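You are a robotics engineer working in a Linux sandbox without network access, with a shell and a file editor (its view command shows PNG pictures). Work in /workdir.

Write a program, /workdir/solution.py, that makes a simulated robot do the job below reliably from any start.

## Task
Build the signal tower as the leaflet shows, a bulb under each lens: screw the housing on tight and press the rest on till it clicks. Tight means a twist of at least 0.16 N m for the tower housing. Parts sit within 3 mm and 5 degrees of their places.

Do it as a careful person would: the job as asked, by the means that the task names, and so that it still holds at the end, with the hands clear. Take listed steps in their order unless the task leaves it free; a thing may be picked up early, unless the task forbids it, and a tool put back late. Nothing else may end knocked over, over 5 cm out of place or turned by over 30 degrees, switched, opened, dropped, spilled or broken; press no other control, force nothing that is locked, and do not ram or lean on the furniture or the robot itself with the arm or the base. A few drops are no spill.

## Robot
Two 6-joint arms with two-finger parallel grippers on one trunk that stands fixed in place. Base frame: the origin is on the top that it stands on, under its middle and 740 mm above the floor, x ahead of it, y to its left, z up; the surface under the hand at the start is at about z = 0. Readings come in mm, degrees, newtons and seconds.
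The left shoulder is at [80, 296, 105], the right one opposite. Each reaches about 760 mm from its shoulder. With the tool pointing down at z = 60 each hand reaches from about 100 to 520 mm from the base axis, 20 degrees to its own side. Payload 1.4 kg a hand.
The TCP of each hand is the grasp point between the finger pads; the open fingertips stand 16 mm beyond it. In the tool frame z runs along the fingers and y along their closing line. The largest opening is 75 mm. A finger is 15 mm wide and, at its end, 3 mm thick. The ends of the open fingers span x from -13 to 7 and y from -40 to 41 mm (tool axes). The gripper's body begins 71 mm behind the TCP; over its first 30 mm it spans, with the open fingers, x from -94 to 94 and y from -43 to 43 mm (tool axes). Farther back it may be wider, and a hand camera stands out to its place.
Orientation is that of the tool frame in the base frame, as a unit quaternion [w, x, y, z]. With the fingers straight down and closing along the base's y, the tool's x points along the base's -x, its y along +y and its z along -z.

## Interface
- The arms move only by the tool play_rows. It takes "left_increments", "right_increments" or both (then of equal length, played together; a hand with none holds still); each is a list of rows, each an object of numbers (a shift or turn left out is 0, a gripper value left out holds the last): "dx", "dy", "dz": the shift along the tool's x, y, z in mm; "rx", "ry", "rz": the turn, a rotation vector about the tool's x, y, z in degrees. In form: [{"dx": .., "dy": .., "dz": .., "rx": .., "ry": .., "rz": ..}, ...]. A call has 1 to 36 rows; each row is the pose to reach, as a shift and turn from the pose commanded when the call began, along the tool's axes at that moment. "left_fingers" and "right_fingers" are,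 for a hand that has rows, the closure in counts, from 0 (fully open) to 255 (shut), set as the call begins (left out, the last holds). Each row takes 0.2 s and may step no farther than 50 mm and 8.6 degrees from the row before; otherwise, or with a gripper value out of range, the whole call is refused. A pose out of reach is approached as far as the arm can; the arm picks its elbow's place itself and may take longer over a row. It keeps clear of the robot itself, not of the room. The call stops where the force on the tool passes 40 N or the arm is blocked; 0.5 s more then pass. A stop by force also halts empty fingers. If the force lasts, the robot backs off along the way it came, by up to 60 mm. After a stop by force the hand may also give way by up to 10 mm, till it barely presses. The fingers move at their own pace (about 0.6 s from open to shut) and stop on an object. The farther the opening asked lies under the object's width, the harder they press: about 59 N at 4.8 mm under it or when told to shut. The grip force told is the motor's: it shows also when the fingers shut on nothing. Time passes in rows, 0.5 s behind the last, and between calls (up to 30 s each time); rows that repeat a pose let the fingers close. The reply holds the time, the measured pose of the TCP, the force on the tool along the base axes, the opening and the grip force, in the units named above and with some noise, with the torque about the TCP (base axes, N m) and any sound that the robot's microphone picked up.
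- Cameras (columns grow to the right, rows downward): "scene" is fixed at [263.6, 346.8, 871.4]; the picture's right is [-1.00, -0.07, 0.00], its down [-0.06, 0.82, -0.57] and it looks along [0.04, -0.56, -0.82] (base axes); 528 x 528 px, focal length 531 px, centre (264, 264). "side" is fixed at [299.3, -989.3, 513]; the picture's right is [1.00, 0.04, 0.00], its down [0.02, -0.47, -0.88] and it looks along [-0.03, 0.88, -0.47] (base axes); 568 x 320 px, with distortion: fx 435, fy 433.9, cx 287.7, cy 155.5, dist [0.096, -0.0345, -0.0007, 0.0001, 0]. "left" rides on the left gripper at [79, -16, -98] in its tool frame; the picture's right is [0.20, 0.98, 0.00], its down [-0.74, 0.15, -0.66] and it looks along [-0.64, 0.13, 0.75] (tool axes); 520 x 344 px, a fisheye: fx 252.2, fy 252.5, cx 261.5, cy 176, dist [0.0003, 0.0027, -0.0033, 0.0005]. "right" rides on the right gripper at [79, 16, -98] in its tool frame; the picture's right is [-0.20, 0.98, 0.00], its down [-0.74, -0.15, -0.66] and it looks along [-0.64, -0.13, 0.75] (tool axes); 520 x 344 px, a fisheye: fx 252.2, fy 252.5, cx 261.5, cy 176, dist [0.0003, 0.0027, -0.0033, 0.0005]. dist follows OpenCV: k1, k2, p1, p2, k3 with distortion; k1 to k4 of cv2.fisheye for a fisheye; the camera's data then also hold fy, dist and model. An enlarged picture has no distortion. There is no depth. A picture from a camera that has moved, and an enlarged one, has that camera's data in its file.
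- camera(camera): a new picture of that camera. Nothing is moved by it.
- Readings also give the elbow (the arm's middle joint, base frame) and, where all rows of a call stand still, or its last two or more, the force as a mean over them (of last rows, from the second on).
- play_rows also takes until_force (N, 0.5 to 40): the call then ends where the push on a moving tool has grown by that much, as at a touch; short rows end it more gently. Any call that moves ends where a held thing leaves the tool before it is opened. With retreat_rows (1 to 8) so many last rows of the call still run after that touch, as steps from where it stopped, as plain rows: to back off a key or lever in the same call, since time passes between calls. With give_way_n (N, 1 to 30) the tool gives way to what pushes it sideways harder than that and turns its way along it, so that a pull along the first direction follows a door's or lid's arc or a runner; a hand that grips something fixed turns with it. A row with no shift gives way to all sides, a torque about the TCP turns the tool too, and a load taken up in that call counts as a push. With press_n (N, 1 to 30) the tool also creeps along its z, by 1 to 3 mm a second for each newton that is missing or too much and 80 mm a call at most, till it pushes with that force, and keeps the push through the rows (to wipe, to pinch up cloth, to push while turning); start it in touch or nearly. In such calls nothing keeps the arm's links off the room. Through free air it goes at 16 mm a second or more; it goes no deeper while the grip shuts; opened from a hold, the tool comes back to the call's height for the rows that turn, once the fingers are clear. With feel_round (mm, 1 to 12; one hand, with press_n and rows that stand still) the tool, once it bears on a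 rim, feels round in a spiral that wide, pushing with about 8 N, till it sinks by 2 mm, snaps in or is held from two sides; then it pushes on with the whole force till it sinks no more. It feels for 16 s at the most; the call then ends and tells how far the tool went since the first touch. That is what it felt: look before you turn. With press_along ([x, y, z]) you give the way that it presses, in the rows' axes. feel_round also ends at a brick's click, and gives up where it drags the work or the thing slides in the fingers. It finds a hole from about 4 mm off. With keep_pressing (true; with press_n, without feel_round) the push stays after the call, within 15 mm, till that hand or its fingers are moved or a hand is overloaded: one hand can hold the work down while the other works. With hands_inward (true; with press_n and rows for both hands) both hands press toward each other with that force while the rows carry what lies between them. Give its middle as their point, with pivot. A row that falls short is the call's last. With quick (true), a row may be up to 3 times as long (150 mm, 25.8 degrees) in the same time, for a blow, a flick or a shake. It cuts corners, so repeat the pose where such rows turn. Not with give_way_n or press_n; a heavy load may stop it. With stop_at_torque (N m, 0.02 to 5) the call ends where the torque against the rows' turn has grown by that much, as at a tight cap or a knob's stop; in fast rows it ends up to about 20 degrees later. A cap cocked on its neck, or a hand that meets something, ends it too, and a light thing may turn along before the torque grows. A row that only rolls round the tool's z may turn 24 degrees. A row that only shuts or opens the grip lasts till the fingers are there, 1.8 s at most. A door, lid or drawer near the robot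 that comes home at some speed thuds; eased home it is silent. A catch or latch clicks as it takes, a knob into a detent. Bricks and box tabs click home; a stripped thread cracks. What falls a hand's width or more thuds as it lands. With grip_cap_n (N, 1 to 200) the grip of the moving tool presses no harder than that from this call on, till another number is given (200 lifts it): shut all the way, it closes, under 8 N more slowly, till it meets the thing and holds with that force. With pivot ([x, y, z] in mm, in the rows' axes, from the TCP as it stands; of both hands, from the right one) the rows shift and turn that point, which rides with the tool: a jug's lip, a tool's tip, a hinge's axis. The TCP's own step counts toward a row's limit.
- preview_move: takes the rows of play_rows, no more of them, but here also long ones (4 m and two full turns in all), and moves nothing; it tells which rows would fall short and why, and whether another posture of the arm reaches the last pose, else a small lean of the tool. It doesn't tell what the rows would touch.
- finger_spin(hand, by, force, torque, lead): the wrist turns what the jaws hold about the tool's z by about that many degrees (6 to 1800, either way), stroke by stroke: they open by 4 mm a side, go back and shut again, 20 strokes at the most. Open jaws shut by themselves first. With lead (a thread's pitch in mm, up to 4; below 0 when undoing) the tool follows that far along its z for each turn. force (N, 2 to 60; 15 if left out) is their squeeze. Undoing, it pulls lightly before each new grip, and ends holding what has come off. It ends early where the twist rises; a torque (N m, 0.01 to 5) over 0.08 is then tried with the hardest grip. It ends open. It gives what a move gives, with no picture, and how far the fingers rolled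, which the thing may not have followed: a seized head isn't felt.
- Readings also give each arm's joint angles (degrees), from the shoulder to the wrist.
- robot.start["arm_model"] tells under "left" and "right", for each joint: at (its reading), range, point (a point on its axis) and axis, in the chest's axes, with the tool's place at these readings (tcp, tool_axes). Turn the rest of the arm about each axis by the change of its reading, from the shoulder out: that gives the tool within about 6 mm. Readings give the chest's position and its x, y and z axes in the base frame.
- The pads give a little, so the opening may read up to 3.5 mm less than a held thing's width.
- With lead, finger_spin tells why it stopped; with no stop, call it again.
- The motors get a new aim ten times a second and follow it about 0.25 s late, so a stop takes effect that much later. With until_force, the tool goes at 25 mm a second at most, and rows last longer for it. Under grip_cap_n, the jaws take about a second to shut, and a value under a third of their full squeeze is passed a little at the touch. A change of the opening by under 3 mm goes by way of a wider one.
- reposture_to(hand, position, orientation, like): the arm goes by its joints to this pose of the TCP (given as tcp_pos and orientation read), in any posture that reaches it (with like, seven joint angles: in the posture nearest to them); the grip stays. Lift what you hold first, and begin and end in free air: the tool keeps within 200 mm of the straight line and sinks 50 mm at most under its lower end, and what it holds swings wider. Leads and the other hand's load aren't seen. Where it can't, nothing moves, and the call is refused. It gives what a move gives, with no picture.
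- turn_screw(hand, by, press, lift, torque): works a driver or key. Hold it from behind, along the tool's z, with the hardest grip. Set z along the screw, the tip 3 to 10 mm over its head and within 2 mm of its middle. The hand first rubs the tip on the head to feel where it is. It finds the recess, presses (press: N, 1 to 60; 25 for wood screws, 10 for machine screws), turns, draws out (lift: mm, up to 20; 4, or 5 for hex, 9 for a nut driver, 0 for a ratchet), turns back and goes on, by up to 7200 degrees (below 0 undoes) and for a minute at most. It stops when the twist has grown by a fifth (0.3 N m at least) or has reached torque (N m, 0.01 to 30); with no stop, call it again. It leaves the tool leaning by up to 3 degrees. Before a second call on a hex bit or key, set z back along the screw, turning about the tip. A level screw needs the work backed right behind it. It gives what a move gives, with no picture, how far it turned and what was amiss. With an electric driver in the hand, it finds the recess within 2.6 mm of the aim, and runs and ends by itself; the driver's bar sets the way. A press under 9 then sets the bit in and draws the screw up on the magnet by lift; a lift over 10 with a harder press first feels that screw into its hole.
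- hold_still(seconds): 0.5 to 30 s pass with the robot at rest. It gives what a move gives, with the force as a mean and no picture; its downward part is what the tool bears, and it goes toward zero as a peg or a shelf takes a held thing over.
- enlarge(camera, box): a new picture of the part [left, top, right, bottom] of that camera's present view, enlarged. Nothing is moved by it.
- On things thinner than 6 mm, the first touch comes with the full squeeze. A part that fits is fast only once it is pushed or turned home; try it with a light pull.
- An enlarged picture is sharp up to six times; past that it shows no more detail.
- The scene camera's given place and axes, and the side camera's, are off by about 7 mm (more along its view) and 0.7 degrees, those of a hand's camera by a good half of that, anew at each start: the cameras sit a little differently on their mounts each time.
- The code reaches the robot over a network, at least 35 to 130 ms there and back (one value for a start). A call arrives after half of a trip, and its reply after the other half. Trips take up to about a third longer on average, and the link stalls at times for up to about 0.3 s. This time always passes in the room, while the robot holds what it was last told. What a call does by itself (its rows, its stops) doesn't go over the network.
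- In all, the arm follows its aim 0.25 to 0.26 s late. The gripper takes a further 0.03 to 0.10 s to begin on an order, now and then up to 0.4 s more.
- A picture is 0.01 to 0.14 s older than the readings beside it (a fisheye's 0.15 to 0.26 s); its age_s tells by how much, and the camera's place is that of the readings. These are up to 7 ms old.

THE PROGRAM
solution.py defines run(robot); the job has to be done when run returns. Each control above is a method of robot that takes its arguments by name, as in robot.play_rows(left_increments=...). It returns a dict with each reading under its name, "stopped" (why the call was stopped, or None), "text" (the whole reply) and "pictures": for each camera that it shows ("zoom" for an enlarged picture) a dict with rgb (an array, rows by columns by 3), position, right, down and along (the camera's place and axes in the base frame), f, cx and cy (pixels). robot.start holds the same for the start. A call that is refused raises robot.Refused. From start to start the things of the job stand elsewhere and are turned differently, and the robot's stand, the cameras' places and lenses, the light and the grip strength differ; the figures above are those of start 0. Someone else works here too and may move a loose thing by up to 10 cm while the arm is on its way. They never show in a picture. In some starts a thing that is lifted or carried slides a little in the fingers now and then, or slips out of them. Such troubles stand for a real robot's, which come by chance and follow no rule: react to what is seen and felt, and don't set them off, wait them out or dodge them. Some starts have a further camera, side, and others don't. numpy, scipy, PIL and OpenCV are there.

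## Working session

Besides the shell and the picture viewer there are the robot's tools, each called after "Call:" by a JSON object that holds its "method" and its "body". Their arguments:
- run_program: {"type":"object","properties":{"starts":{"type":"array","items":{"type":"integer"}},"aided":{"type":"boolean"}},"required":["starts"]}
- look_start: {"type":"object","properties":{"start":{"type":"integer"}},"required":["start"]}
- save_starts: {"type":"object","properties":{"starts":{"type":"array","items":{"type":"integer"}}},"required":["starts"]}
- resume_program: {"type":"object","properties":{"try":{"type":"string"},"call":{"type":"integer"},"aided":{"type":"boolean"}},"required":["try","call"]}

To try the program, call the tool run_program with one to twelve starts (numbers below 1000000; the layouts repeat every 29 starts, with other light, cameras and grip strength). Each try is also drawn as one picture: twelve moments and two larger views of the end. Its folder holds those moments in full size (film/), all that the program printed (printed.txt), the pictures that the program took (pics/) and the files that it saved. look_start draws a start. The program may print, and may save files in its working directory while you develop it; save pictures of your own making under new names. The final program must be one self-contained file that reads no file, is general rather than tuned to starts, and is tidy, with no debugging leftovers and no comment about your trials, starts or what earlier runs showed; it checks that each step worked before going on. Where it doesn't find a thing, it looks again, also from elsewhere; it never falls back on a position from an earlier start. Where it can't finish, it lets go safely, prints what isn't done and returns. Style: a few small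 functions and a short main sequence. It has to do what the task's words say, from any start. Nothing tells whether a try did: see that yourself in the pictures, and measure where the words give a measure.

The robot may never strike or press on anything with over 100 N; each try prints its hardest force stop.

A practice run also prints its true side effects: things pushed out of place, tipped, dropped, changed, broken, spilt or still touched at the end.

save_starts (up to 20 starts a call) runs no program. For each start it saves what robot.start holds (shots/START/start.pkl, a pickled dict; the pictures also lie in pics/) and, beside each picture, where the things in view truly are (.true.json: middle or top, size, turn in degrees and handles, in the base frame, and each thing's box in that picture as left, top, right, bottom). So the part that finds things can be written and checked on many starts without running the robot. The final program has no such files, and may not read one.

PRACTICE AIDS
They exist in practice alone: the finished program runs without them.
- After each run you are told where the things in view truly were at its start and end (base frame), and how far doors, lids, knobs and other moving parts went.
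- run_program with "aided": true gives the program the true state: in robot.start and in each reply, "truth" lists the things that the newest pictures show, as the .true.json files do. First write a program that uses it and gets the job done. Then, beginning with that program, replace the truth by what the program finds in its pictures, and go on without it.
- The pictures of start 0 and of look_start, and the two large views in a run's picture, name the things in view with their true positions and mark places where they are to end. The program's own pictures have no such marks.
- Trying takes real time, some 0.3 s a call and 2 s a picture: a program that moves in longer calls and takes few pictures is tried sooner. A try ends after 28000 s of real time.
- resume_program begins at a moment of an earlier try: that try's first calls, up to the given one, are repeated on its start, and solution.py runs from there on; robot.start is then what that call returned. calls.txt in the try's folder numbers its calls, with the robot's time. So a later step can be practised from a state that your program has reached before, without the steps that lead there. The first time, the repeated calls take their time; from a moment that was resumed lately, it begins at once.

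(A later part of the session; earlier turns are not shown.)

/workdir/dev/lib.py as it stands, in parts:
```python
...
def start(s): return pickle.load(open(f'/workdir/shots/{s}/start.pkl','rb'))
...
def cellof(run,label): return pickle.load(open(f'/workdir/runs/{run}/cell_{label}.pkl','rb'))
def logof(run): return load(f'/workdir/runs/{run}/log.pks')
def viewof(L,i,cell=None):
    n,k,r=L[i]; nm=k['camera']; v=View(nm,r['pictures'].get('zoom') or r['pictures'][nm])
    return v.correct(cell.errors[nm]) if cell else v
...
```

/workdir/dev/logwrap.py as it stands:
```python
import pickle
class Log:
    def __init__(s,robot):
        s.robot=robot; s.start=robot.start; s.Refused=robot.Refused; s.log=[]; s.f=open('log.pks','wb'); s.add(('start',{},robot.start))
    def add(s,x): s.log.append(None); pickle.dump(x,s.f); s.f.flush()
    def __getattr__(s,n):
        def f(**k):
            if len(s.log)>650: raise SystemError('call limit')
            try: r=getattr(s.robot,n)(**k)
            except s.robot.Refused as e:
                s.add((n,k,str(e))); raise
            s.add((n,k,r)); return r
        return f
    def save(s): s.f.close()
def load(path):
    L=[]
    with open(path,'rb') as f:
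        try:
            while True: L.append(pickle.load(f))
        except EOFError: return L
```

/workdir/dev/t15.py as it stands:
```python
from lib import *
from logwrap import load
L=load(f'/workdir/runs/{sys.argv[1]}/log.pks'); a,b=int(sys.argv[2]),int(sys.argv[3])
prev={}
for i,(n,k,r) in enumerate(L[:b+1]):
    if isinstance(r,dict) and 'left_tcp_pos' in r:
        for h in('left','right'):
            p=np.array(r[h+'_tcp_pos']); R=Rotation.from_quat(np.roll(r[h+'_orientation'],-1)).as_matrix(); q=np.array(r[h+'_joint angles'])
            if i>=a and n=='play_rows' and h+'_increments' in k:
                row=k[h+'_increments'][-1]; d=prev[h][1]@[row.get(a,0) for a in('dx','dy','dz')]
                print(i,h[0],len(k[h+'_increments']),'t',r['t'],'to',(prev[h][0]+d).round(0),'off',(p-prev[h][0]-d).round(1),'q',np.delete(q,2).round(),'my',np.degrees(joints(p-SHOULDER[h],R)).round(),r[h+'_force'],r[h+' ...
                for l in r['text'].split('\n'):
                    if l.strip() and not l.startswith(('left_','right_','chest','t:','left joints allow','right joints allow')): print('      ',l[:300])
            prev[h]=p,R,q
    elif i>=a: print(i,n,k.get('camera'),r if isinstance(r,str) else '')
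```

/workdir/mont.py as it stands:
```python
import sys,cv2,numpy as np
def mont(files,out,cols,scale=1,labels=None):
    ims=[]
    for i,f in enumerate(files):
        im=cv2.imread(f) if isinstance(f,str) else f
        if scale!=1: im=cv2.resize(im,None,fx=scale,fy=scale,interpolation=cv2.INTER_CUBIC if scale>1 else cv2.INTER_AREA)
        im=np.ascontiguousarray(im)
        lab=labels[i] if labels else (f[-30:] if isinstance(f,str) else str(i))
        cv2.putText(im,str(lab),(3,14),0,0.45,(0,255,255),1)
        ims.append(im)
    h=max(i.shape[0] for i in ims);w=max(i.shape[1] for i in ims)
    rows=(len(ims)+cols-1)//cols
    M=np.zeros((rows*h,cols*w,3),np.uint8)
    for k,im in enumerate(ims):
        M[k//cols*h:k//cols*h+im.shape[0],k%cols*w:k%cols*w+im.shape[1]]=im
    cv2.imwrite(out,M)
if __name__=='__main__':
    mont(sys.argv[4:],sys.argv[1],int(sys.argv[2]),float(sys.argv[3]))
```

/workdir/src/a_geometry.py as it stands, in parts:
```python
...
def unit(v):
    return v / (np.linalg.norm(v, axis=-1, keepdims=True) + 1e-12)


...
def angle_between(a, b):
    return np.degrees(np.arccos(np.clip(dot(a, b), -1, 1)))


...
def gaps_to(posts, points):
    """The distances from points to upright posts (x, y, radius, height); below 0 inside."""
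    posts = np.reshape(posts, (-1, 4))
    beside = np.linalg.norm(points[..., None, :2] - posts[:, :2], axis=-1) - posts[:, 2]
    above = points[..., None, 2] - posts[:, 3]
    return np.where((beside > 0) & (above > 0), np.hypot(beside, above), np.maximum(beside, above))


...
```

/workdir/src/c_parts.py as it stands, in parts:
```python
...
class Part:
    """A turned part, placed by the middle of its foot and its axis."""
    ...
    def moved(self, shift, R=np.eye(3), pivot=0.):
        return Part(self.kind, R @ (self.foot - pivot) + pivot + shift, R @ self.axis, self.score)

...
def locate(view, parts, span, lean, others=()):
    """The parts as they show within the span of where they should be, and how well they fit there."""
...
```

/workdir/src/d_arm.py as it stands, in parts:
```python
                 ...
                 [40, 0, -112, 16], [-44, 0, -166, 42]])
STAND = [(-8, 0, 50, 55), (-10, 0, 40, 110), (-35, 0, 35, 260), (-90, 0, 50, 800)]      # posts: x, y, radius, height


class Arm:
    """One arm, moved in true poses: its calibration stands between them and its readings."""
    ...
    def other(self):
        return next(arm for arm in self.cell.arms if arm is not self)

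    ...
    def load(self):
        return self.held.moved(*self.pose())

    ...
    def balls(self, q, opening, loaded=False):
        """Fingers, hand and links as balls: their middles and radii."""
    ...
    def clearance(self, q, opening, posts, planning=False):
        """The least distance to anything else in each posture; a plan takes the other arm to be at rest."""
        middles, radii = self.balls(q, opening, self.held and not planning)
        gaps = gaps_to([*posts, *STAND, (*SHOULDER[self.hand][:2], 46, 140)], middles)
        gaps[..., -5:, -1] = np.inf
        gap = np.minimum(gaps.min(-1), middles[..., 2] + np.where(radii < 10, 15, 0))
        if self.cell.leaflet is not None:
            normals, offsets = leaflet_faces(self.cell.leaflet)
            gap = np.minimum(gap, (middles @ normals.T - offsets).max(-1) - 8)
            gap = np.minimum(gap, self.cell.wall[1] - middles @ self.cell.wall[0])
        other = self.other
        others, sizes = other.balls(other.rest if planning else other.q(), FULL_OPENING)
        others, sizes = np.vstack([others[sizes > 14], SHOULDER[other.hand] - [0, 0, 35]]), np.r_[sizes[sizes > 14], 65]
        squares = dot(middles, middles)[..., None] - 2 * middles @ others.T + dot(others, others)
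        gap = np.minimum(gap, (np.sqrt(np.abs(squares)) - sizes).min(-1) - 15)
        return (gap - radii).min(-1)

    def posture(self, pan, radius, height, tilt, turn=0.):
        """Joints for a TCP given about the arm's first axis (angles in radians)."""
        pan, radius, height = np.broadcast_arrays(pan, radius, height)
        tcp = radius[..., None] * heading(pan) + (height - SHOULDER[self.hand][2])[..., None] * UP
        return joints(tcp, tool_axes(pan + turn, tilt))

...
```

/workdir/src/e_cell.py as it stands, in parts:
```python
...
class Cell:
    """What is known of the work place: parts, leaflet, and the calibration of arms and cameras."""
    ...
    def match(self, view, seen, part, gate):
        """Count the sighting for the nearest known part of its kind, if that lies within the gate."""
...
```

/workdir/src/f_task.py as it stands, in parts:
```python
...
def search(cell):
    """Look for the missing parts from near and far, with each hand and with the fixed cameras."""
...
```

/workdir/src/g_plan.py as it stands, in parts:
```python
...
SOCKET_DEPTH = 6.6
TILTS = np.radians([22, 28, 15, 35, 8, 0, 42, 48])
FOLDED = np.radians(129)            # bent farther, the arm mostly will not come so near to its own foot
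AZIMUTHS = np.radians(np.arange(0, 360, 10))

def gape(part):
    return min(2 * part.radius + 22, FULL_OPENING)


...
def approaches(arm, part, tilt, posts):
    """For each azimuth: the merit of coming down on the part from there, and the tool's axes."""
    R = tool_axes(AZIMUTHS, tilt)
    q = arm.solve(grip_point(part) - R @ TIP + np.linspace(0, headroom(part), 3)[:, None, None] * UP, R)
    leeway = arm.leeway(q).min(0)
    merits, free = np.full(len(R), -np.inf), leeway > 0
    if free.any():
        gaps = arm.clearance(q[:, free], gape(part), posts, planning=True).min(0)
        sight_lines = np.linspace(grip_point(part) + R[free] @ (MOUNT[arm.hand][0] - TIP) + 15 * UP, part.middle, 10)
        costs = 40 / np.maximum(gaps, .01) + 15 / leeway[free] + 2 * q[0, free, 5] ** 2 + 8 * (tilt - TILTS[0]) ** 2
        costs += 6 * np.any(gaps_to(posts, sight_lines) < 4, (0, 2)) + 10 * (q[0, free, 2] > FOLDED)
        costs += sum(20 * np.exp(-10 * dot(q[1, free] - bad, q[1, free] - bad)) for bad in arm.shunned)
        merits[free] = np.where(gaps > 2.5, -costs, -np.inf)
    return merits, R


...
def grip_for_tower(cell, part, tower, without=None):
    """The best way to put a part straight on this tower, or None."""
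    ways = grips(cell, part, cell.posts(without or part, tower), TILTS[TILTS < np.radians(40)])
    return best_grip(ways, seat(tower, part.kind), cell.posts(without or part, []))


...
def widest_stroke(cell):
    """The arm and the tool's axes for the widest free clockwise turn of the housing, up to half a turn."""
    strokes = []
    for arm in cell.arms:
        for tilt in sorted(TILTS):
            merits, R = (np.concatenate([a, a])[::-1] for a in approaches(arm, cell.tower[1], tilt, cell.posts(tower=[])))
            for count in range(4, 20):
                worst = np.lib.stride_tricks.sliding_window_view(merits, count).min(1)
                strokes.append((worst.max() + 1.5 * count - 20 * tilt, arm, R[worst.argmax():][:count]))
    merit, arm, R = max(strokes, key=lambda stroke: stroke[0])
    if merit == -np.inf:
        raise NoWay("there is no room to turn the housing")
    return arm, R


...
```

```bash
cd /workdir; printf "import sys; sys.path.insert(0,'/workdir/dev')\nfrom devrun import *\n" > solution.py; cd dev; cat > t43.py <<'E'
from lib import *
import re,itertools
O=pickle.load(open('../runs/024_start2/prev.pkl','rb'))
for key,g in itertools.groupby(O,lambda o:o[:4]):
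    print(key)
    for tilt,h in itertools.groupby(g,lambda o:o[4]):
        s=''
        for o in h:
            t=o[-1]; n=o[-2]
            if 'every' in t: r='OK'
            elif t.startswith('REF'): r='RF'
            else:
                rows=[int(x) for x in re.match(r'.*?row ([\d, ]+)',t)[1].replace(',',' ').split()]
                r='ok' if n not in rows else 'b' if 'body' in t else 'a' if 'other arm' in t else 'j'
            s+=f" {(np.degrees(o[5])+180)%360-180:.0f}:{r}({o[7]:.0f})"
        print('   ',round(np.degrees(tilt)),s)
E
python3 t43.py | cut -c1-220
```

```text
('bulb', 149, 346, 'left')
    -20  0:b(0) 20:b(2) 40:b(9) 60:OK(21) 80:OK(29) 100:OK(19) 120:b(6) 140:b(-2) 160:b(-19) -100:b(-15) -80:b(-0) -60:b(9) -40:OK(14) -20:b(5)
    -10  0:b(-12) 20:b(-12) 40:b(-10) 60:OK(9) 80:OK(27) 100:b(14) 120:b(4) 140:b(-1) 160:b(-18) -120:b(-40) -100:b(-13) -80:b(1) -60:b(6) -40:b(15) -20:b(-6)
    0  0:b(-25) 20:b(-25) 40:b(-25) 60:OK(4) 80:b(19) 100:b(9) 120:b(4) 140:b(-2) 160:b(-20) -100:b(-14) -80:b(2) -60:b(4) -40:b(11) -20:b(-6)
    10  0:b(-33) 20:b(-42) 40:b(-27) 60:b(-3) 80:b(11) 100:b(4) 120:b(4) 140:b(-1) -80:b(1) -60:b(4) -40:b(6) -20:b(2)
    22  0:b(-21) 20:b(-43) 40:b(-36) 60:b(-8) 80:b(1) 100:b(1) 120:b(7) -60:b(5) -40:b(1) -20:b(1)
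    35  0:b(-15) 20:b(-48) 40:b(-39) 60:b(-15) 80:b(-10) -20:b(-12)
('bulb', 149, 346, 'right')
    48  60:a(-58) 80:a(-44) 100:a(-70)
('bulb', 121, 408, 'left')
    -20  0:OK(29) 20:OK(22) 40:OK(19) 60:OK(23) 80:OK(29) 100:OK(29) 120:OK(29) 140:b(29) 160:b(26) -180:b(14) -160:b(-14) -140:j(-44) -100:b(-45) -80:b(-16) -60:b(13) -40:OK(26) -20:OK(29)
    -10  0:OK(26) 20:b(7) 40:b(-4) 60:b(-2) 80:OK(14) 100:OK(29) 120:b(29) 140:b(29) 160:b(26) -180:b(15) -160:j(-14) -80:b(-15) -60:b(14) -40:OK(26) -20:OK(29)
    0  0:OK(29) 20:b(-1) 40:b(-24) 60:b(-24) 80:OK(-0) 100:OK(29) 120:b(29) 140:b(29) 160:b(27) -180:b(14) -60:b(13) -40:b(27) -20:OK(29)
    10  0:OK(29) 20:b(-1) 40:b(-36) 60:b(-41) 80:b(-7) 100:b(24) 120:b(29) 140:b(27) 160:b(28) -180:b(14) -40:b(28) -20:b(27)
    22  0:b(25) 20:b(4) 40:b(-38) 60:b(-51) 80:b(-9) 100:b(18) 120:b(25) 140:b(26) 160:b(28) -40:b(28) -20:b(26)
    35  0:b(17) 20:b(10) 40:b(-32) 60:b(-46) 80:b(-19) 100:b(10) 120:b(17) 140:OK(26) -20:b(26)
    48  20:b(-2) 40:b(-27) 80:b(-21) 100:b(-2)
('bulb', 169, 275, 'left')
    -20  0:OK(18) 20:OK(29) 40:OK(29) 60:OK(29) 80:OK(17) 100:b(9) 120:b(-9) 140:b(-43) -160:b(-33) -140:b(-4) -120:b(11) -100:OK(21) -80:OK(24) -60:b(14) -40:b(9) -20:b(10)
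    -10  0:b(-3) 20:OK(18) 40:OK(29) 60:OK(25) 80:b(16) 100:b(9) 120:b(-11) -160:b(-33) -140:b(-3) -120:b(13) -100:OK(18) -80:OK(24) -60:b(2) -40:b(-11) -20:b(-12)
    0  0:b(-18) 20:OK(12) 40:OK(29) 60:b(20) 80:b(15) 100:b(9) 120:b(-12) -140:b(-5) -120:b(13) -100:b(16) -80:b(22) -60:OK(0) -40:b(-25) -20:b(-25)
    10  0:b(-24) 20:OK(7) 40:b(22) 60:b(16) 80:b(16) 100:b(10) -120:b(13) -100:b(15) -80:b(17) -60:b(5) -40:b(-31) -20:b(-42)
    22  0:b(-26) 20:b(-0) 40:b(12) 60:b(13) 80:b(18) -100:b(16) -80:b(12) -60:b(12) -40:b(-25) -20:b(-54)
    35  0:b(-36) 20:b(-4) 40:b(2) 60:b(11) -80:b(9) -60:b(-0) -40:b(-15) -20:b(-46)
    48  0:b(-35)
('bulb', 169, 275, 'right')
    35  60:a(-33) 80:a(-42) 100:a(-41)
    48  40:a(-37) 60:a(-23) 80:OK(-16) 100:OK(-19) 120:a(-21)
('red', 146, 224, 'left')
    -20  0:OK(29) 20:OK(29) 40:b(13) 60:b(-0) 80:b(-13) 100:b(-38) 160:b(-50) -180:b(-33) -160:b(-10) -140:b(1) -120:b(15) -100:b(22) -80:b(13) -60:b(11) -40:OK(16) -20:OK(26)
    -10  0:OK(29) 20:OK(24) 40:b(8) 60:b(0) 80:b(-12) 100:b(-39) -180:b(-35) -160:b(-10) -140:b(1) -120:b(10) -100:b(16) -80:b(-3) -60:b(-11) -40:b(-8) -20:OK(8)
    0  0:OK(26) 20:b(17) 40:b(4) 60:b(2) 80:b(-9) -160:b(-8) -140:b(2) -120:b(6) -100:b(19) -80:b(-11) -60:b(-25) -40:b(-25) -20:OK(-4)
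    10  0:OK(18) 20:b(10) 40:b(2) 60:b(2) -160:b(-8) -140:b(4) -120:b(2) -100:b(11) -80:b(-9) -60:b(-42) -40:b(-42) -20:b(-8)
    22  0:b(14) 20:b(2) 40:b(1) -140:b(3) -120:b(0) -100:b(3) -80:b(-2) -60:b(-42) -40:b(-45) -20:b(-14)
    35  0:b(1) 20:b(-5) -100:b(-4) -80:b(0) -60:b(-32) -40:b(-51) -20:b(-20)
    48  -60:b(-28) -20:b(-25)
('red', 146, 224, 'right')
    -20  -160:a(-44) -40:a(-7)
    22  60:a(-30) 80:a(-33) 100:a(-36)
    35  20:a(-41) 40:a(-32) 60:a(-27) 80:a(-21) 100:b(-15) 120:OK(-6) 140:OK(-11)
    48  20:a(-43) 40:a(-30) 60:b(-20) 80:b(-7) 100:b(5) 120:OK(4) 140:a(-3)
('buzzer', 156, 263, 'left')
    -20  0:OK(14) 20:OK(24) 40:OK(21) 60:b(2) 80:b(-12) 100:b(-23) 120:b(-39) -160:b(-35) -140:b(-20) -120:b(-11) -100:b(4) -80:b(9) -60:b(1) -40:b(-2) -20:b(3)
    -10  0:OK(-3) 20:OK(19) 40:b(14) 60:b(-3) 80:b(-12) 100:b(-23) 120:b(-43) -160:b(-40) -140:b(-21) -120:b(-11) -100:b(-1) -80:b(7) -60:b(-14) -40:b(-17) -20:b(-17)
    0  0:b(-12) 20:OK(15) 40:b(6) 60:b(-7) 80:b(-10) 100:b(-21) -140:b(-20) -120:b(-10) -100:b(-6) -80:b(8) -60:b(-17) -40:b(-30) -20:b(-30)
    10  0:b(-12) 20:b(8) 40:b(-1) 60:b(-10) 80:b(-9) -140:b(-17) -120:b(-8) -100:b(-10) -80:b(0) -60:b(-12) -40:b(-47) -20:b(-47)
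    22  0:b(-23) 20:b(4) 40:b(-10) 60:b(-11) -120:b(-9) -100:b(-12) -80:b(-9) -60:b(-2) -40:b(-36) -20:b(-43)
    35  0:b(-24) 20:b(-11) 40:b(-16) -80:b(-16) -60:b(-12) -40:b(-28) -20:b(-60)
('buzzer', 156, 263, 'right')
    35  40:a(-50) 60:a(-44) 80:a(-39) 100:a(-34) 120:a(-34)
    48  20:a(-65) 40:a(-55) 60:a(-42) 80:a(-33) 100:a(-19) 120:a(-15) 140:a(-36)
('housing', 149, 225, 'left')
    -20  0:OK(29) 20:OK(29) 40:b(15) 60:b(1) 80:b(-11) 100:b(-35) 120:b(-51) 160:b(-51) -180:b(-35) -160:b(-10) -140:b(1) -120:b(15) -100:b(24) -80:b(15) -60:b(12) -40:OK(16) -20:OK(27)
    -10  0:OK(29) 20:OK(27) 40:b(10) 60:b(2) 80:b(-10) 100:b(-37) -180:b(-36) -160:b(-10) -140:b(2) -120:b(10) -100:b(19) -80:b(-1) -60:b(-10) -40:b(-8) -20:OK(8)
    0  0:OK(25) 20:b(19) 40:b(6) 60:b(3) 80:b(-7) -160:b(-7) -140:b(3) -120:b(6) -100:b(19) -80:b(-8) -60:b(-25) -40:b(-25) -20:OK(-5)
    10  0:OK(18) 20:b(12) 40:b(3) 60:b(4) 80:b(-10) -160:b(-9) -140:b(4) -120:b(3) -100:b(12) -80:b(-6) -60:b(-42) -40:b(-42) -20:b(-9)
    22  0:b(13) 20:b(4) 40:b(2) 60:b(3) -140:b(3) -120:b(1) -100:b(4) -80:b(1) -60:b(-39) -40:b(-48) -20:b(-14)
    35  0:b(2) 20:b(-3) -100:b(-3) -80:b(2) -60:b(-30) -40:b(-50) -20:b(-22)
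    48  0:b(-9) -80:b(-9) -60:b(-25) -20:b(-25)
('housing', 149, 225, 'right')
    -20  -160:a(-44) -40:a(-5)
    22  60:a(-29) 80:a(-32) 100:a(-37)
    35  20:a(-40) 40:a(-32) 60:a(-26) 80:a(-20) 100:b(-15) 120:OK(-8) 140:OK(-10)
    48  20:a(-42) 40:a(-30) 60:b(-20) 80:b(-7) 100:OK(5) 120:OK(3) 140:a(-4)
('cap', 10, 123, 'left')
    -20  0:OK(17) 20:b(19) 120:b(19) 140:b(19) 160:b(19) -180:b(2) -160:b(-36) -140:b(-76) -120:b(-60) -100:b(-58) -80:b(-39) -60:b(-30) -40:b(-9) -20:OK(5)
    -10  0:OK(14) 20:b(19) 120:b(19) 140:b(19) 160:b(16) -180:b(-10) -160:b(-37) -140:b(-55) -120:b(-60) -100:b(-54) -80:b(-29) -60:b(-25) -40:b(-7) -20:OK(6)
    0  0:OK(11) 20:b(13) 140:b(18) 160:b(8) -180:b(-8) -160:b(-20) -140:b(-28) -120:b(-40) -100:b(-38) -80:b(-24) -60:b(-22) -40:OK(-1) -20:OK(9)
    10  0:ok(8) 140:b(8) 160:b(4) -180:b(-0) -160:b(-4) -140:b(-14) -120:b(-8) -100:b(-8) -80:b(-6) -60:b(-14) -40:ok(2) -20:ok(6)
    22  0:ok(0) 160:j(6) -180:OK(14) -160:b(5) -140:b(-1) -120:b(-3) -100:b(4) -80:b(13) -60:b(-0) -40:ok(4) -20:ok(9)
    35  -180:OK(18) -160:OK(12) -140:b(18) -120:b(-15) -100:b(-8) -80:ok(18) -60:ok(18) -40:ok(12) -20:ok(14)
    48  -180:b(3) -160:b(3) -140:b(3) -120:b(-21) -80:b(3) -60:b(3) -40:ok(3)
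('cap', 10, 123, 'right')
    -20  0:OK(17) 20:b(5) -180:b(-46) -160:b(-51) -140:b(-46) -20:b(5)
    -10  0:b(14) 20:b(6) -180:b(-26) -160:b(-29) -140:b(-33) -20:b(6)
    0  0:b(11) 20:b(8) 40:b(-5) 60:b(3) 80:b(-10) 100:b(-10) 120:b(-17) 140:b(-18) 160:b(-17) -180:b(-15) -160:b(-17) -20:b(9)
    10  0:b(8) 20:b(8) 40:b(-0) 60:b(-16) 80:b(-29) 100:b(-22) 120:b(-1) 140:b(-2) 160:b(-3) -180:b(-3) -160:b(-3)
    22  0:b(-10) 20:b(-11) 40:b(-13) 60:b(-35) 80:b(-46) 100:b(-35) 120:b(5) 140:OK(9) 160:OK(6) -180:OK(14) -160:ok(5)
    35  20:b(-22) 40:b(-32) 60:b(-48) 80:b(-45) 100:b(-29) 120:b(2) 140:OK(1) 160:OK(5) -180:OK(18)
    48  20:b(-52) 40:b(-50) 60:b(-68) 80:b(-50) 100:b(-36) 120:b(1) 140:b(-4) 160:OK(3) -180:OK(3)
('buzzer', 93, 42, 'left')
    -20  0:OK(24) 20:OK(24) 40:OK(24) 160:b(-44) -180:b(-57) -160:b(-49) -140:b(-52) -120:b(-35) -100:b(-18) -80:b(-6) -60:OK(4) -40:OK(22) -20:OK(24)
    -10  0:OK(14) 20:OK(14) 40:OK(22) 160:b(-29) -180:b(-40) -160:b(-37) -140:b(-43) -120:b(-37) -100:b(-10) -80:b(-3) -60:OK(2) -40:OK(16) -20:OK(19)
    0  0:b(-5) 20:b(-1) 40:OK(5) 160:j(-30) -180:b(-31) -160:b(-24) -140:b(-29) -120:b(-35) -100:b(-7) -80:b(-0) -60:OK(1) -40:OK(10) -20:OK(7)
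    10  0:b(-20) 20:b(-18) -180:b(-19) -160:OK(-7) -140:b(-14) -120:b(-28) -100:b(-10) -80:b(2) -60:b(-0) -40:OK(4) -20:OK(2)
    22  0:b(-29) 20:b(-40) -180:OK(-2) -160:OK(17) -140:OK(3) -120:OK(-13) -100:b(-10) -80:OK(4) -60:b(-3) -40:b(-2) -20:OK(7)
    35  0:b(-28) -160:OK(23) -140:OK(23) -120:OK(7) -100:OK(-1) -80:b(4) -60:b(-5) -40:b(-9) -20:b(-13)
    48  0:b(-59) -160:OK(8) -140:OK(8) -120:OK(8) -100:b(8) -80:b(7) -60:b(-4) -40:b(-16) -20:b(-44)
('buzzer', 93, 42, 'right')
    -20  0:OK(24) 20:OK(24) 140:b(-17) 160:b(-26) -180:b(-45) -160:b(-47) -40:OK(22) -20:OK(24)
    -10  0:OK(24) 20:OK(15) 40:OK(14) 60:OK(18) 80:OK(21) 100:OK(5) 120:b(-2) 140:b(-9) 160:b(-29) -180:b(-40) -160:b(-37) -40:OK(16) -20:OK(24)
    0  0:OK(9) 20:b(-3) 40:b(-2) 60:OK(4) 80:OK(14) 100:OK(2) 120:b(-0) 140:b(-5) 160:b(-30) -180:b(-31) -160:j(-24) -20:OK(24)
    10  0:b(-1) 20:b(-22) 40:b(-16) 60:OK(-5) 80:OK(7) 100:b(0) 120:OK(1) 140:b(-4) 160:b(-26) -180:b(-19) -160:j(-7) -20:b(17)
    22  0:b(-9) 20:b(-38) 40:b(-36) 60:OK(2) 80:b(-1) 100:b(-3) 120:OK(2) 140:OK(-7) 160:b(-14) -180:OK(-2) -20:b(7)
    35  0:b(-14) 20:b(-43) 40:b(-25) 60:b(-1) 80:b(-9) 100:b(-8) 120:OK(6) 140:OK(-1) 160:OK(4) -180:OK(20)
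    48  0:b(-35) 20:b(-47) 40:b(-27) 60:b(-12) 80:b(-16) 100:b(-9) 120:OK(7) 140:OK(9) 160:OK(9)
('red', 31, 112, 'left')
    -20  0:OK(24) 20:b(29) 40:b(27) 120:b(25) 140:b(25) 160:b(10) -180:b(-19) -160:b(-57) -140:b(-66) -120:b(-64) -100:b(-48) -80:b(-43) -60:b(-19) -40:OK(-2) -20:OK(9)
    -10  0:OK(19) 20:OK(21) 140:b(20) 160:b(5) -180:b(-21) -160:b(-41) -140:b(-57) -120:b(-57) -100:b(-35) -80:b(-38) -60:b(-11) -40:OK(1) -20:OK(9)
    0  0:OK(15) 20:OK(12) 140:b(16) 160:b(3) -180:b(-12) -160:b(-28) -140:b(-38) -120:b(-35) -100:b(-21) -80:b(-30) -60:b(-13) -40:OK(7) -20:OK(9)
    10  0:OK(11) 160:b(3) -180:b(-1) -160:b(-13) -140:b(-18) -120:b(-4) -100:b(-1) -80:OK(-18) -60:b(-12) -40:OK(8) -20:OK(9)
    22  0:ok(-9) 160:j(9) -180:OK(8) -160:OK(-6) -140:OK(-1) -120:b(10) -100:b(3) -80:ok(-1) -60:ok(-6) -40:ok(8) -20:ok(-0)
    35  -180:OK(9) -160:OK(9) -140:OK(21) -120:b(1) -100:b(-11) -80:ok(21) -60:ok(9) -40:ok(9) -20:ok(5)
    48  -160:OK(13) -140:OK(13) -120:b(-4) -100:b(-18) -80:ok(13) -60:ok(13) -40:ok(13)
('red', 31, 112, 'right')
    -20  0:OK(24) -180:b(-33) -160:b(-37) -140:b(-44) -20:OK(9)
    -10  0:OK(19) 20:OK(22) 160:b(-20) -180:b(-18) -160:b(-19) -20:b(9)
    0  0:b(15) 20:b(23) 40:b(4) 60:b(-7) 80:b(-8) 100:OK(6) 120:b(2) 140:b(-4) 160:b(-4) -180:b(-6) -160:b(-14) -20:b(9)
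    10  0:b(11) 20:b(21) 40:b(-4) 60:b(-25) 80:b(-21) 100:OK(-10) 120:OK(14) 140:OK(12) 160:OK(9) -180:b(8) -160:ok(-13) -20:b(9)
    22  0:b(4) 20:b(2) 40:b(-21) 60:b(-38) 80:b(-35) 100:b(-12) 120:OK(13) 140:OK(6) 160:OK(9) -180:OK(8) -160:ok(-6)
    35  0:b(-14) 20:b(-17) 40:b(-33) 60:b(-39) 80:b(-40) 100:b(-9) 120:OK(2) 140:OK(0) 160:OK(9) -180:OK(9)
    48  20:b(-37) 40:b(-61) 60:b(-50) 80:b(-41) 100:b(-12) 120:b(-8) 140:b(-5) 160:OK(11) -180:OK(14)
```

```bash
cd /workdir/dev; cat > t44.py <<'E'
from lib import *
import re,itertools
from scipy.optimize import differential_evolution
O=pickle.load(open('../runs/024_start2/prev.pkl','rb'))
class Rb: start=start(2)
cell=Cell(Rb); A={a.hand:a for a in cell.arms}
D=[]
for kind,x,y,hand,tilt,az,q,c,n,t in O:
    if 'every' in t: bad=False
    elif t.startswith('REF'): continue
    else:
        rows=[int(x) for x in re.match(r'.*?row ([\d, ]+)',t)[1].replace(',',' ').split()]
        if n not in rows: bad=False
        elif 'body' in t and rows[0]>=19: bad=True
        else: continue
    if c<-20: continue
    mid,rad=A[hand].balls(q,gape(Part(kind,(0,0,0))))
    D.append((np.hypot(x-60,y-300)<150,mid[:-5],rad[:-5],bad,c,hand,q))
for near in (True,False):
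    S=[d for d in D if d[0]==near]; M=np.array([d[1] for d in S]); r=S[0][2]; y=np.array([d[3] for d in S]); c=np.array([d[4] for d in S])
    at=np.array([60,300,0]) if near else np.zeros(3)
    print(near,len(y),y.sum(),'old model errors: false ok',((c>2.5)&y).sum(),'false bad',((c<=2.5)&~y).sum())
    def gap(p):
        P=M-at; e=np.stack([np.abs(P[...,0]-p[0])-p[1],np.abs(P[...,1])-p[2],P[...,2]-p[3]],-1)
        g=np.linalg.norm(np.maximum(e,0),axis=-1)+np.minimum(e.max(-1),0)
        g2=gaps_to([(p[6],0,p[4],p[5])],P)[...,0]
        return (np.minimum(g,g2)-r).min(-1)
    f=lambda p:np.sum(1/(1+np.exp(np.clip(gap(p)*np.where(y,-1,1)/2,-30,30))))
    R=differential_evolution(f,[(-60,40),(10,120),(10,160),(0,200),(10,100),(0,260),(-60,30)],maxiter=60,popsize=10,seed=1,tol=1e-3)
    g=gap(R.x); print(R.x.round(),R.fun,'false ok',((g>0)&y).sum(),'false bad',((g<=0)&~y).sum(),np.sort(g[y])[-12:].round(),np.sort(g[~y])[:12].round())
E
python3 t44.py
```

```text
True 376 298 old model errors: false ok 139 false bad 11
[-35.  68.  87.  90.  42. 146.  27.] 28.935724109904733 false ok 6 false bad 16 [-2. -2. -2. -1. -0. -0.  0.  1.  4.  8. 12. 13.] [-20. -14. -14. -14.  -8.  -8.  -6.  -5.  -5.  -3.  -2.  -2.]
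False 226 76 old model errors: false ok 15 false bad 33
[ 23.  14.  24.  85.  18. 171.  -9.] 36.369365115289256 false ok 25 false bad 9 [38. 39. 40. 40. 41. 44. 45. 45. 47. 56. 61. 77.] [-6. -5. -5. -3. -3. -2. -1. -1. -0.  0.  2.  3.]
```

```bash
cd /workdir; python3 - <<'E'
import re
def sub(f,a,b):
    s=open(f).read(); assert s.count(a)==1,(f,a,s.count(a)); open(f,'w').write(s.replace(a,b))
sub('src/d_arm.py','''(-90, 0, 50, 800)]      # posts: x, y, radius, height
''','''(-90, 0, 50, 800)]      # posts: x, y, radius, height
FEET = [(x, side * 300 + y, radius, height) for side in (-1, 1) for x, y, radius, height in
        ((85, 0, 44, 146), (45, 42, 48, 90), (45, -42, 48, 90), (0, 42, 48, 90), (0, -42, 48, 90))]
''')
sub('src/d_arm.py','''        gaps = gaps_to([*posts, *STAND, (*SHOULDER[self.hand][:2], 46, 140)], middles)
        gaps[..., -5:, -1] = np.inf
''','''        gaps = gaps_to([*posts, *STAND, *FEET], middles)
        gaps[..., -5:, -len(FEET):] = np.inf        # the upper arm stands on its foot
''')
sub('src/d_arm.py','''        others, sizes = np.vstack([others[sizes > 14], SHOULDER[other.hand] - [0, 0, 35]]), np.r_[sizes[sizes > 14], 65]
''','''        others, sizes = others[sizes > 14], sizes[sizes > 14]
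''')
sub('src/g_plan.py','''TILTS = np.radians([22, 28, 15, 35, 8, 0, 42, 48])
FOLDED = np.radians(129)            # bent farther, the arm mostly will not come so near to its own foot
''','''TILTS = np.radians([22, 28, 15, 35, 8, 0, 42, 48, -10, -20])
''')
sub('src/g_plan.py',''' + 10 * (q[0, free, 2] > FOLDED)''','')
sub('src/g_plan.py','TILTS[TILTS < np.radians(40)]','TOWER_TILTS')
sub('src/g_plan.py','''TILTS = np.radians([22, 28, 15, 35, 8, 0, 42, 48, -10, -20])
''','''TOWER_TILTS = np.radians([22, 28, 15, 35, 8, 0])
TILTS = np.r_[TOWER_TILTS, np.radians([42, 48, -10, -20])]
''')
sub('src/g_plan.py','for tilt in sorted(TILTS):','for tilt in TOWER_TILTS:')
E
cd dev; cat > t45.py <<'E'
from lib import *
import re,itertools
O=pickle.load(open('../runs/024_start2/prev.pkl','rb'))
class Rb: start=start(2)
cell=Cell(Rb); A={a.hand:a for a in cell.arms}
for a in cell.arms: a.rest=a.posture(np.radians(50)*np.sign(SHOULDER[a.hand][1]),200,150,0.)
for key,g in itertools.groupby(O,lambda o:o[:3]):
    R=[]
    for kind,x,y,hand,tilt,az,q,c,n,t in g:
        if 'every' in t: r='OK'
        else:
            rows=[int(x) for x in re.match(r'.*?row ([\d, ]+)',t)[1].replace(',',' ').split()]
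            r='ok' if n not in rows else 'b' if 'body' in t else 'a' if 'other arm' in t else 'j'
        m=approaches(A[hand],Part(kind,(x,y,0)),tilt,[])[0][int(round(np.degrees(az)/10))]
        if m>-np.inf: R.append((round(m,1),r,hand[0],round(np.degrees(tilt))))
    print(key,' '.join(f'{m}{r}{h}{t}' for m,r,h,t in sorted(R,reverse=True)[:14]))
E
python3 t45.py
```

```text
('bulb', 149, 346) -9.4OKl-20 -9.6OKl-10 -13.6OKl-20
('bulb', 121, 408) -4.9OKl0 -5.6OKl-10 -6.3OKl-10 -6.4bl0 -6.7bl10 -7.1OKl-10 -7.1OKl-20 -7.3OKl-20 -7.4OKl0 -7.6OKl10 -7.6OKl0 -7.8OKl-20 -7.9bl10 -8.0OKl-20
('bulb', 169, 275) -6.8OKl-10 -7.7OKl-20 -8.7OKl-20 -8.9OKl0 -11.5OKl-20 -11.6ar48 -11.7OKl-10 -17.1bl0 -19.6OKl-10 -22.1OKl-20
('red', 146, 224) -5.0br48 -5.0OKr35 -5.7OKr48 -6.0OKl-10 -6.1OKl0 -6.6OKr35 -7.3ar48 -7.8OKl-20 -8.3OKl-20 -10.6OKl-10 -10.7OKl-20 -14.8OKl-20 -15.1OKl10 -16.2OKl0
('buzzer', 156, 263) -8.3OKl-10 -10.2OKl-20 -11.1ar48 -16.3ar48
('housing', 149, 225) -4.9OKr35 -5.0OKr48 -5.5OKl0 -5.7OKr48 -5.7OKl-10 -6.3OKr35 -7.4ar48 -7.7OKl-20 -8.3OKl-20 -9.5OKl10 -9.7OKl-20 -12.2OKl-10 -13.4OKl-10 -14.7OKl-20
('cap', 10, 123) -7.5OKl22 -7.6OKl35 -8.3OKr22 -8.8OKr35 -9.1okl35 -9.1OKl35 -9.4br22 -9.6OKl0 -9.9OKr22 -10.2bl-10 -10.2OKl-10 -10.4OKl-20 -10.8okl22 -10.8OKl0
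('buzzer', 93, 42) -5.0OKr0 -5.3OKl35 -6.6OKl0 -6.6OKl-10 -6.7OKr10 -6.9OKl-10 -7.1OKl22 -7.5OKr-10 -7.8OKr-10 -7.8OKr-10 -7.9OKr-10 -8.0OKl35 -8.0OKl35 -8.1OKr-10
('red', 31, 112) -4.0OKr22 -4.9OKl35 -6.6br10 -7.4br0 -7.7OKl10 -8.0OKr22 -8.1okl22 -8.1OKr22 -8.1OKr10 -8.4OKl48 -8.7OKr35 -8.8OKl10 -8.9okl35 -8.9OKl-10
```

```bash
cd /workdir; for s in 1 7 3 4 11; do echo "#### $s"; grep -n -B9 -A4 -E "^trouble" runs/023_start$s/out.txt | head -34 | cut -c1-150; done; grep -h gap runs/023*/out.txt
```

```text
#### 1
22-checkpoint 01 call 33
23-tighten left 19 0.0
24-  sight base [-0.4   0.85  0.47] 0.77 None
25-  stroke 180 False [0.02, 0.86, 0.03] [4.6, -0.3, 1.3] [353.12 212.71   7.37]
26-  stroke 180 False [-0.05, 0.23, 0.02] [1.8, -0.6, 2.0] [353.19 213.6    6.37]
27-  stroke 180 False [0.01, 0.83, 0.03] [4.7, -1.7, 2.8] [352.81 213.11   6.58]
28-  stroke 174 True [0.08, 0.33, -0.11] [0.4, -0.3, -0.1] [353.23 214.04   6.08]
29-  stroke 6 True [-0.05, -0.14, -0.01] [-0.3, 0.4, 0.7] [351.16 210.93   6.5 ]
30-  gap [np.float32(0.7754576), np.float32(0.7776258)]
31:trouble: the housing did not get tight
32-tighten left 19 0.0
33-  sight base [-0.48 -1.18  0.25] 0.77 None
34-  stroke 0 True [-0.13, -0.09, -0.05] [1.2, 0.5, 1.6] [352.27 211.32   7.73]
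35-  stroke 0 True [-0.06, 0.12, -0.07] [1.5, -0.2, 2.0] [351.79 210.97   7.53]
#### 7
25-checkpoint 01 call 34
26-tighten left 19 0.0
27-  sight base [ 0.1   3.52 -2.86] 0.82 None
28-  stroke 179 False [-0.02, 0.26, 0.04] [3.1, -1.2, 5.0] [354.55 212.67   4.25]
29-  stroke 179 False [-0.17, -0.57, 0.03] [-1.9, -2.2, 3.4] [354.25 210.37   5.03]
30-  stroke 178 False [-0.01, 0.08, 0.03] [0.7, -3.1, 4.5] [353.97 209.81   5.7 ]
31-  stroke 176 True [0.21, 0.06, -0.06] [-0.5, -0.2, 0.1] [353.99 210.58   5.78]
32-  stroke 3 True [0.06, 0.05, -0.25] [1.2, 0.0, 2.4] [352.88 217.25   6.05]
33-  gap [np.float32(0.7752444), np.float32(0.77690774)]
34:trouble: the housing did not get tight
35-tighten left 18 0.0
36-  sight base [ 0.46 -1.01  0.61] 0.74 None
37-  stroke 2 True [0.01, 0.07, -0.19] [1.0, 1.2, 1.8] [353.65 215.78   7.84]
38-  stroke 2 True [-0.07, 0.01, -0.19] [1.3, 0.3, 0.6] [353.48 215.55   7.47]
#### 3
141-  miss [-0.7  -0.29 -0.1 ] 0.1
142-  pressed heard: snap [-2.5, -0.2, 8.4] [ 3.45 -1.42 -1.71]
143-  held [ 9.51  0.82 28.67] [-0.6 -0.  -0.8] 0.53 15.7
144-  tower [-0.19 -0.31 -0.94] [ 0.01 -0.    1.  ] 0.81
145-  snapped bulb [ 1.57 -0.49 -0.61] 175
146-checkpoint 08 call 177
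147-== red t 724 call 177
148-take red [613.66 467.15   0.  ] left 35 -23.3
149-  sight red [ 2.66  3.56 -5.16] 0.84 red
150:trouble: the left arm was stopped: stopped in row 8 (left hand): the force on the tool passed its limit at 47 N (the readings are from after the s
151-== red t 739 call 181
152-ferry red [614.44 468.16   0.  ] [600. 360.   0.] left 42
153-  sight red [2.68 0.21 5.98] 0.79 red
154-  sight red [-4.07 -0.33  0.71] 0.7 None
#### 4
79-  held [ 4.46  0.29 29.29] [-0.26  0.01 -0.97] 0.57 15.4
80-  tower [ 0.78 -0.16 -0.65] [-0. -0.  1.] 0.79
81-  snapped bulb [-0.05 -0.23 -0.1 ] 159
82-checkpoint 04 call 161
83-== green t 667 call 161
84-take green [397.11 -82.79   0.  ] right 28 -2.9
85-  sight green [ 0.33 -0.5  -0.1 ] 0.82 green
86-  sight green [-0.08  0.2  -0.05] 0.73 green
87-  held [ 7.12  0.52 27.17] [-0.47 -0.   -0.88] 0.77 49.0
88:trouble: the right arm was stopped: stopped in row 10 (right hand): the held thing left the tool; the commanded pose is now the measured one
89-== green t 687 call 170
90:trouble: no green was found
91-== green t 1071 call 277
92:trouble: no green was found
93-Not done: green, bulb, orange, bulb, red, buzzer, cap (it failed again and again).
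#### 11
141-  pressed heard: snap [0.1, 1.7, 9.8] [ 0.19 -0.91 -0.94]
142-  held [ 6.55  0.18 28.07] [-0.38  0.   -0.92] 0.72 48.7
143-  tower [ 0.91 -1.2  -1.5 ] [ 0.02 -0.01  1.  ] 0.83
144-  snapped orange [-1.26  0.29  0.63] 193
145-checkpoint 07 call 195
146-== bulb t 731 call 195
147-take bulb [569.53 270.52   0.  ] left 35 -3.9
148-  sight bulb [ -6.18 -14.1   12.89] 0.33 None
149-  sight bulb [ -6.5  -13.81  10.43] 0.31 None
150:trouble: the bulb is not where it was
151-== bulb t 745 call 201
152-take bulb [640.13 326.39   0.  ] left 35 -5.3
153-  sight bulb [-1.29 -0.88  1.9 ] 0.63 bulb
154-  sight bulb [ 0.87  1.16 -0.65] 0.6 bulb
  gap [np.float32(0.7795984), np.float32(0.77840614)]
  gap [np.float32(0.7754576), np.float32(0.7776258)]
  gap [np.float32(0.7593143), np.float32(0.7482269)]
  gap [np.float32(0.7844182), np.float32(0.78144234)]
  gap [np.float32(0.7636703), np.float32(0.7401047)]
  gap [np.float32(0.814119), np.float32(0.78644294)]
  gap [np.float32(0.82418823), np.float32(0.81143665)]
  gap [np.float32(0.841041), np.float32(0.83773696)]
  gap [np.float32(0.7752444), np.float32(0.77690774)]
  gap [np.float32(0.7765473), np.float32(0.7616677)]
```

```bash
cd /workdir/dev; python3 t15.py 023_start3 177 192 | cut -c1-260; ls ../runs/023_start3/fit_1[78]*; python3 t15.py 023_start4 162 174 | cut -c1-260
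```

```text
177 l 6 t 405.8 to [347. 219. 186.] off [-0.2 -0.4 -1. ] q [ 14. -11. 103.  58.  85.  -6.] my [-14. -11.  89.  72.  -5.   6.] [-1.0, 0.3, -1.7] 38.6
178 l 31 t 413.2 to [611. 458.  59.] off [-3.2 -0.2 -2.4] q [-16.  62.  28.  62.  91.   2.] my [16. 62. 14. 76.  1. -2.] [1.6, 0.7, 0.0] 71.5
179 enlarge left 
180 l 12 t 417.6 to [615. 461.  54.] off [ 0.3  0.2 -0.1] q [-16.  66.  21.  65.  91.   2.] my [16. 66.  8. 78.  1. -2.] [2.5, 0.2, 0.2] 71.5
181 l 15 t 420.6 to [614. 461.   9.] off [ 9.8  1.9 66.3] q [-16.  54.  41.  50.  91.   2.] my [16. 54. 27. 63.  1. -2.] [-8.1, -2.0, 15.2] 71.4
       stops so far: 1, the hardest at 47 N
       stopped in row 8 (left hand): the force on the tool passed its limit at 47 N (the readings are from after the stop); the commanded pose is now the measured one
182 l 18 t 425.2 to [173. 432. 155.] off [ 0.1 -0.8 -7.1] q [-50.  -5. 106.  86.  90.  -0.] my [ 50.  -5.  93. 100.  -1.   0.] [-0.3, 0.4, -0.3] 71.5
       stops so far: 1, the hardest at 47 N
183 enlarge scene 
184 l 33 t 436.5 to [612. 461.  54.] off [-2.  -1.5  1.5] q [-20.  54.  46.  50.  69. -24.] my [ 20.  54.  32.  63. -21.  24.] [-1.3, -0.4, 0.4] 71.5
       stops so far: 1, the hardest at 47 N
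185 enlarge left 
186 l 9 t 440.8 to [614. 460.  60.] off [ 0.9  0.1 -0.2] q [-20.  54.  44.  50.  69. -25.] my [ 20.  54.  30.  63. -21.  25.] [-1.4, -0.8, -0.6] 71.5
       stops so far: 1, the hardest at 47 N
187 l 9 t 443.3 to [614. 460.  15.] off [1.  1.  1.6] q [-20.  54.  54.  39.  69. -25.] my [ 20.  54.  41.  53. -21.  25.] [0.9, 0.4, -0.2] 71.5
       stops so far: 1, the hardest at 47 N
188 l 3 t 444.5 to [614. 460.  15.] off [-0.1 -0.1 -1.3] q [-20.  54.  55.  39.  69. -25.] my [ 20.  54.  41.  53. -21.  25.] [0.7, 0.1, 0.1] 71.5
       stops so far: 1, the hardest at 47 N
189 enlarge left 
190 l 3 t 446.0 to [610. 460.  16.] off [-0.  -0.5 -3.7] q [-20.  53.  57.  38.  69. -25.] my [ 20.  53.  43.  52. -21.  25.] [1.4, 0.6, -0.1] 71.5
       stops so far: 1, the hardest at 47 N
191 l 3 t 447.3 to [610. 460.  16.] off [ 1.  -0.1  0.3] q [-20.  53.  56.  38.  69. -25.] my [ 20.  53.  43.  52. -21.  25.] [-0.6, 0.0, -0.3] 71.5
       stops so far: 1, the hardest at 47 N
192 l 3 t 448.7 to [611. 460.  16.] off [0.  0.5 1.4] q [-20.  53.  56.  39.  69. -25.] my [ 20.  53.  42.  53. -21.  25.] [-0.7, -0.1, -0.8] 48.6
       stops so far: 1, the hardest at 47 N
../runs/023_start3/fit_171_076.jpg
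../runs/023_start3/fit_171_077.jpg
../runs/023_start3/fit_173_078.jpg
../runs/023_start3/fit_173_079.jpg
../runs/023_start3/fit_175_080.jpg
../runs/023_start3/fit_175_081.jpg
../runs/023_start3/fit_179_082.jpg
../runs/023_start3/fit_185_083.jpg
../runs/023_start3/fit_189_084.jpg
162 r 11 t 379.6 to [390. -83.  76.] off [-1.5 -0.4  0.3] q [ 33.  11. 105.  35.  90.   3.] my [33. 11. 91. 49. -0.  3.] [-0.3, 0.3, 0.6] 71.4
163 enlarge right 
164 r 9 t 383.0 to [390. -83.  31.] off [-0.5 -0.5 -0.3] q [ 33.  14. 112.  25.  90.   3.] my [33. 14. 99. 38. -0.  3.] [-0.6, -0.4, 0.8] 71.4
165 enlarge right 
166 r 3 t 384.7 to [390. -84.  31.] off [ 0.3  0.2 -1.1] q [ 33.  14. 113.  24.  90.   3.] my [33. 14. 99. 38. -1.  4.] [-0.1, -0.8, 0.4] 49.0
167 r 7 t 386.7 to [390. -84.  74.] off [ 1.3  0.4 -2.4] q [ 33.  12. 106.  34.  90.   3.] my [33. 12. 92. 48. -0.  3.] [0.6, -0.1, -0.9] 49.0
168 enlarge right 
169 r 13 t 390.3 to [ 348. -212.  147.] off [ 9.3 20.6 31.5] q [ 19.  -7. 101.  57.  88.  -2.] my [19. -7. 87. 71.  2. -2.] [-0.1, -0.2, -1.3] 0.0
       heard: thud
       stopped in row 10 (right hand): the held thing left the tool; the commanded pose is now the measured one
170 r 3 t 391.6 to [ 358. -192.  179.] off [-0.3  0.7  0.4] q [ 19.  -7. 101.  57.  88.  -1.] my [19. -7. 87. 71.  2. -1.] [0.3, -0.7, -0.1] 22.1
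171 r 9 t 394.6 to [ 230. -188.  147.] off [ 0.8  0.7 -0.8] q [ 32.  -6. 105.  80.  89.   1.] my [32. -6. 91. 94.  1.  1.] [0.5, -0.7, -0.2] 22.1
172 camera right 
173 r 11 t 399.9 to [ 118. -105.  147.] off [-1.3 -1.2  0.2] q [ 73.  -6. 105.  80.  89.   1.] my [73. -6. 91. 94.  1.  1.] [0.7, 0.3, 0.0] 22.1
174 camera right 
```

```bash
cd /workdir/dev; cat > t46.py <<'E'
from lib import *
import re
for s in (0,1,3,4,6,7,10,11):
    run=f'023_start{s}'; L=logof(run); T=open(f'../runs/{run}/out.txt').read()
    c1=int(re.search(r'checkpoint 01 call (\d+)',T)[1]); c2=int(re.search(r'checkpoint 02 call (\d+)',T)[1])
    out=[]
    for lab,c in (('01',c1),('02',c2)):
        cell=cellof(run,lab); base,h=cell.tower[:2]
        I=[i for i in range(c-12,c) if L[i][0]=='enlarge']
        for i in (I[-1:] if lab=='01' else I[-4:-1]):
            v=viewof(L,i,cell)
            if np.linalg.norm(v.eye-h.middle)>260: continue
            sc=[locate(v,[base,h.moved(g*UP)],5,1)[1] for g in (0,2,4)]
            out.append(f"{lab}:{angle_between(unit(v.eye-h.middle),UP):.0f}deg {np.round(np.array(sc)*100).astype(int)}")
    print(s,' '.join(out))
E
python3 t46.py
```

```text
0 01:58deg [67 69 75] 02:66deg [5 6 5] 02:47deg [81 80 76] 02:49deg [77 78 70]
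1 01:50deg [70 69 72] 02:43deg [74 71 71] 02:44deg [72 68 63] 02:46deg [71 68 63]
3 01:64deg [67 70 75] 02:42deg [73 71 67] 02:44deg [70 67 65] 02:46deg [72 71 63]
4 01:57deg [69 73 77] 02:42deg [80 79 78] 02:44deg [78 76 74] 02:44deg [77 76 74]
6 01:65deg [66 66 73] 02:38deg [78 77 76] 02:40deg [77 76 76] 02:40deg [74 74 73]
7 01:51deg [68 69 72] 02:42deg [73 71 70] 02:44deg [72 70 68] 02:47deg [70 67 68]
10 01:35deg [78 81 81] 02:32deg [76 76 72] 02:33deg [72 71 67] 02:33deg [73 71 70]
11 01:64deg [65 65 68] 02:53deg [4 4 4] 02:42deg [71 70 69] 02:44deg [71 71 68]
```

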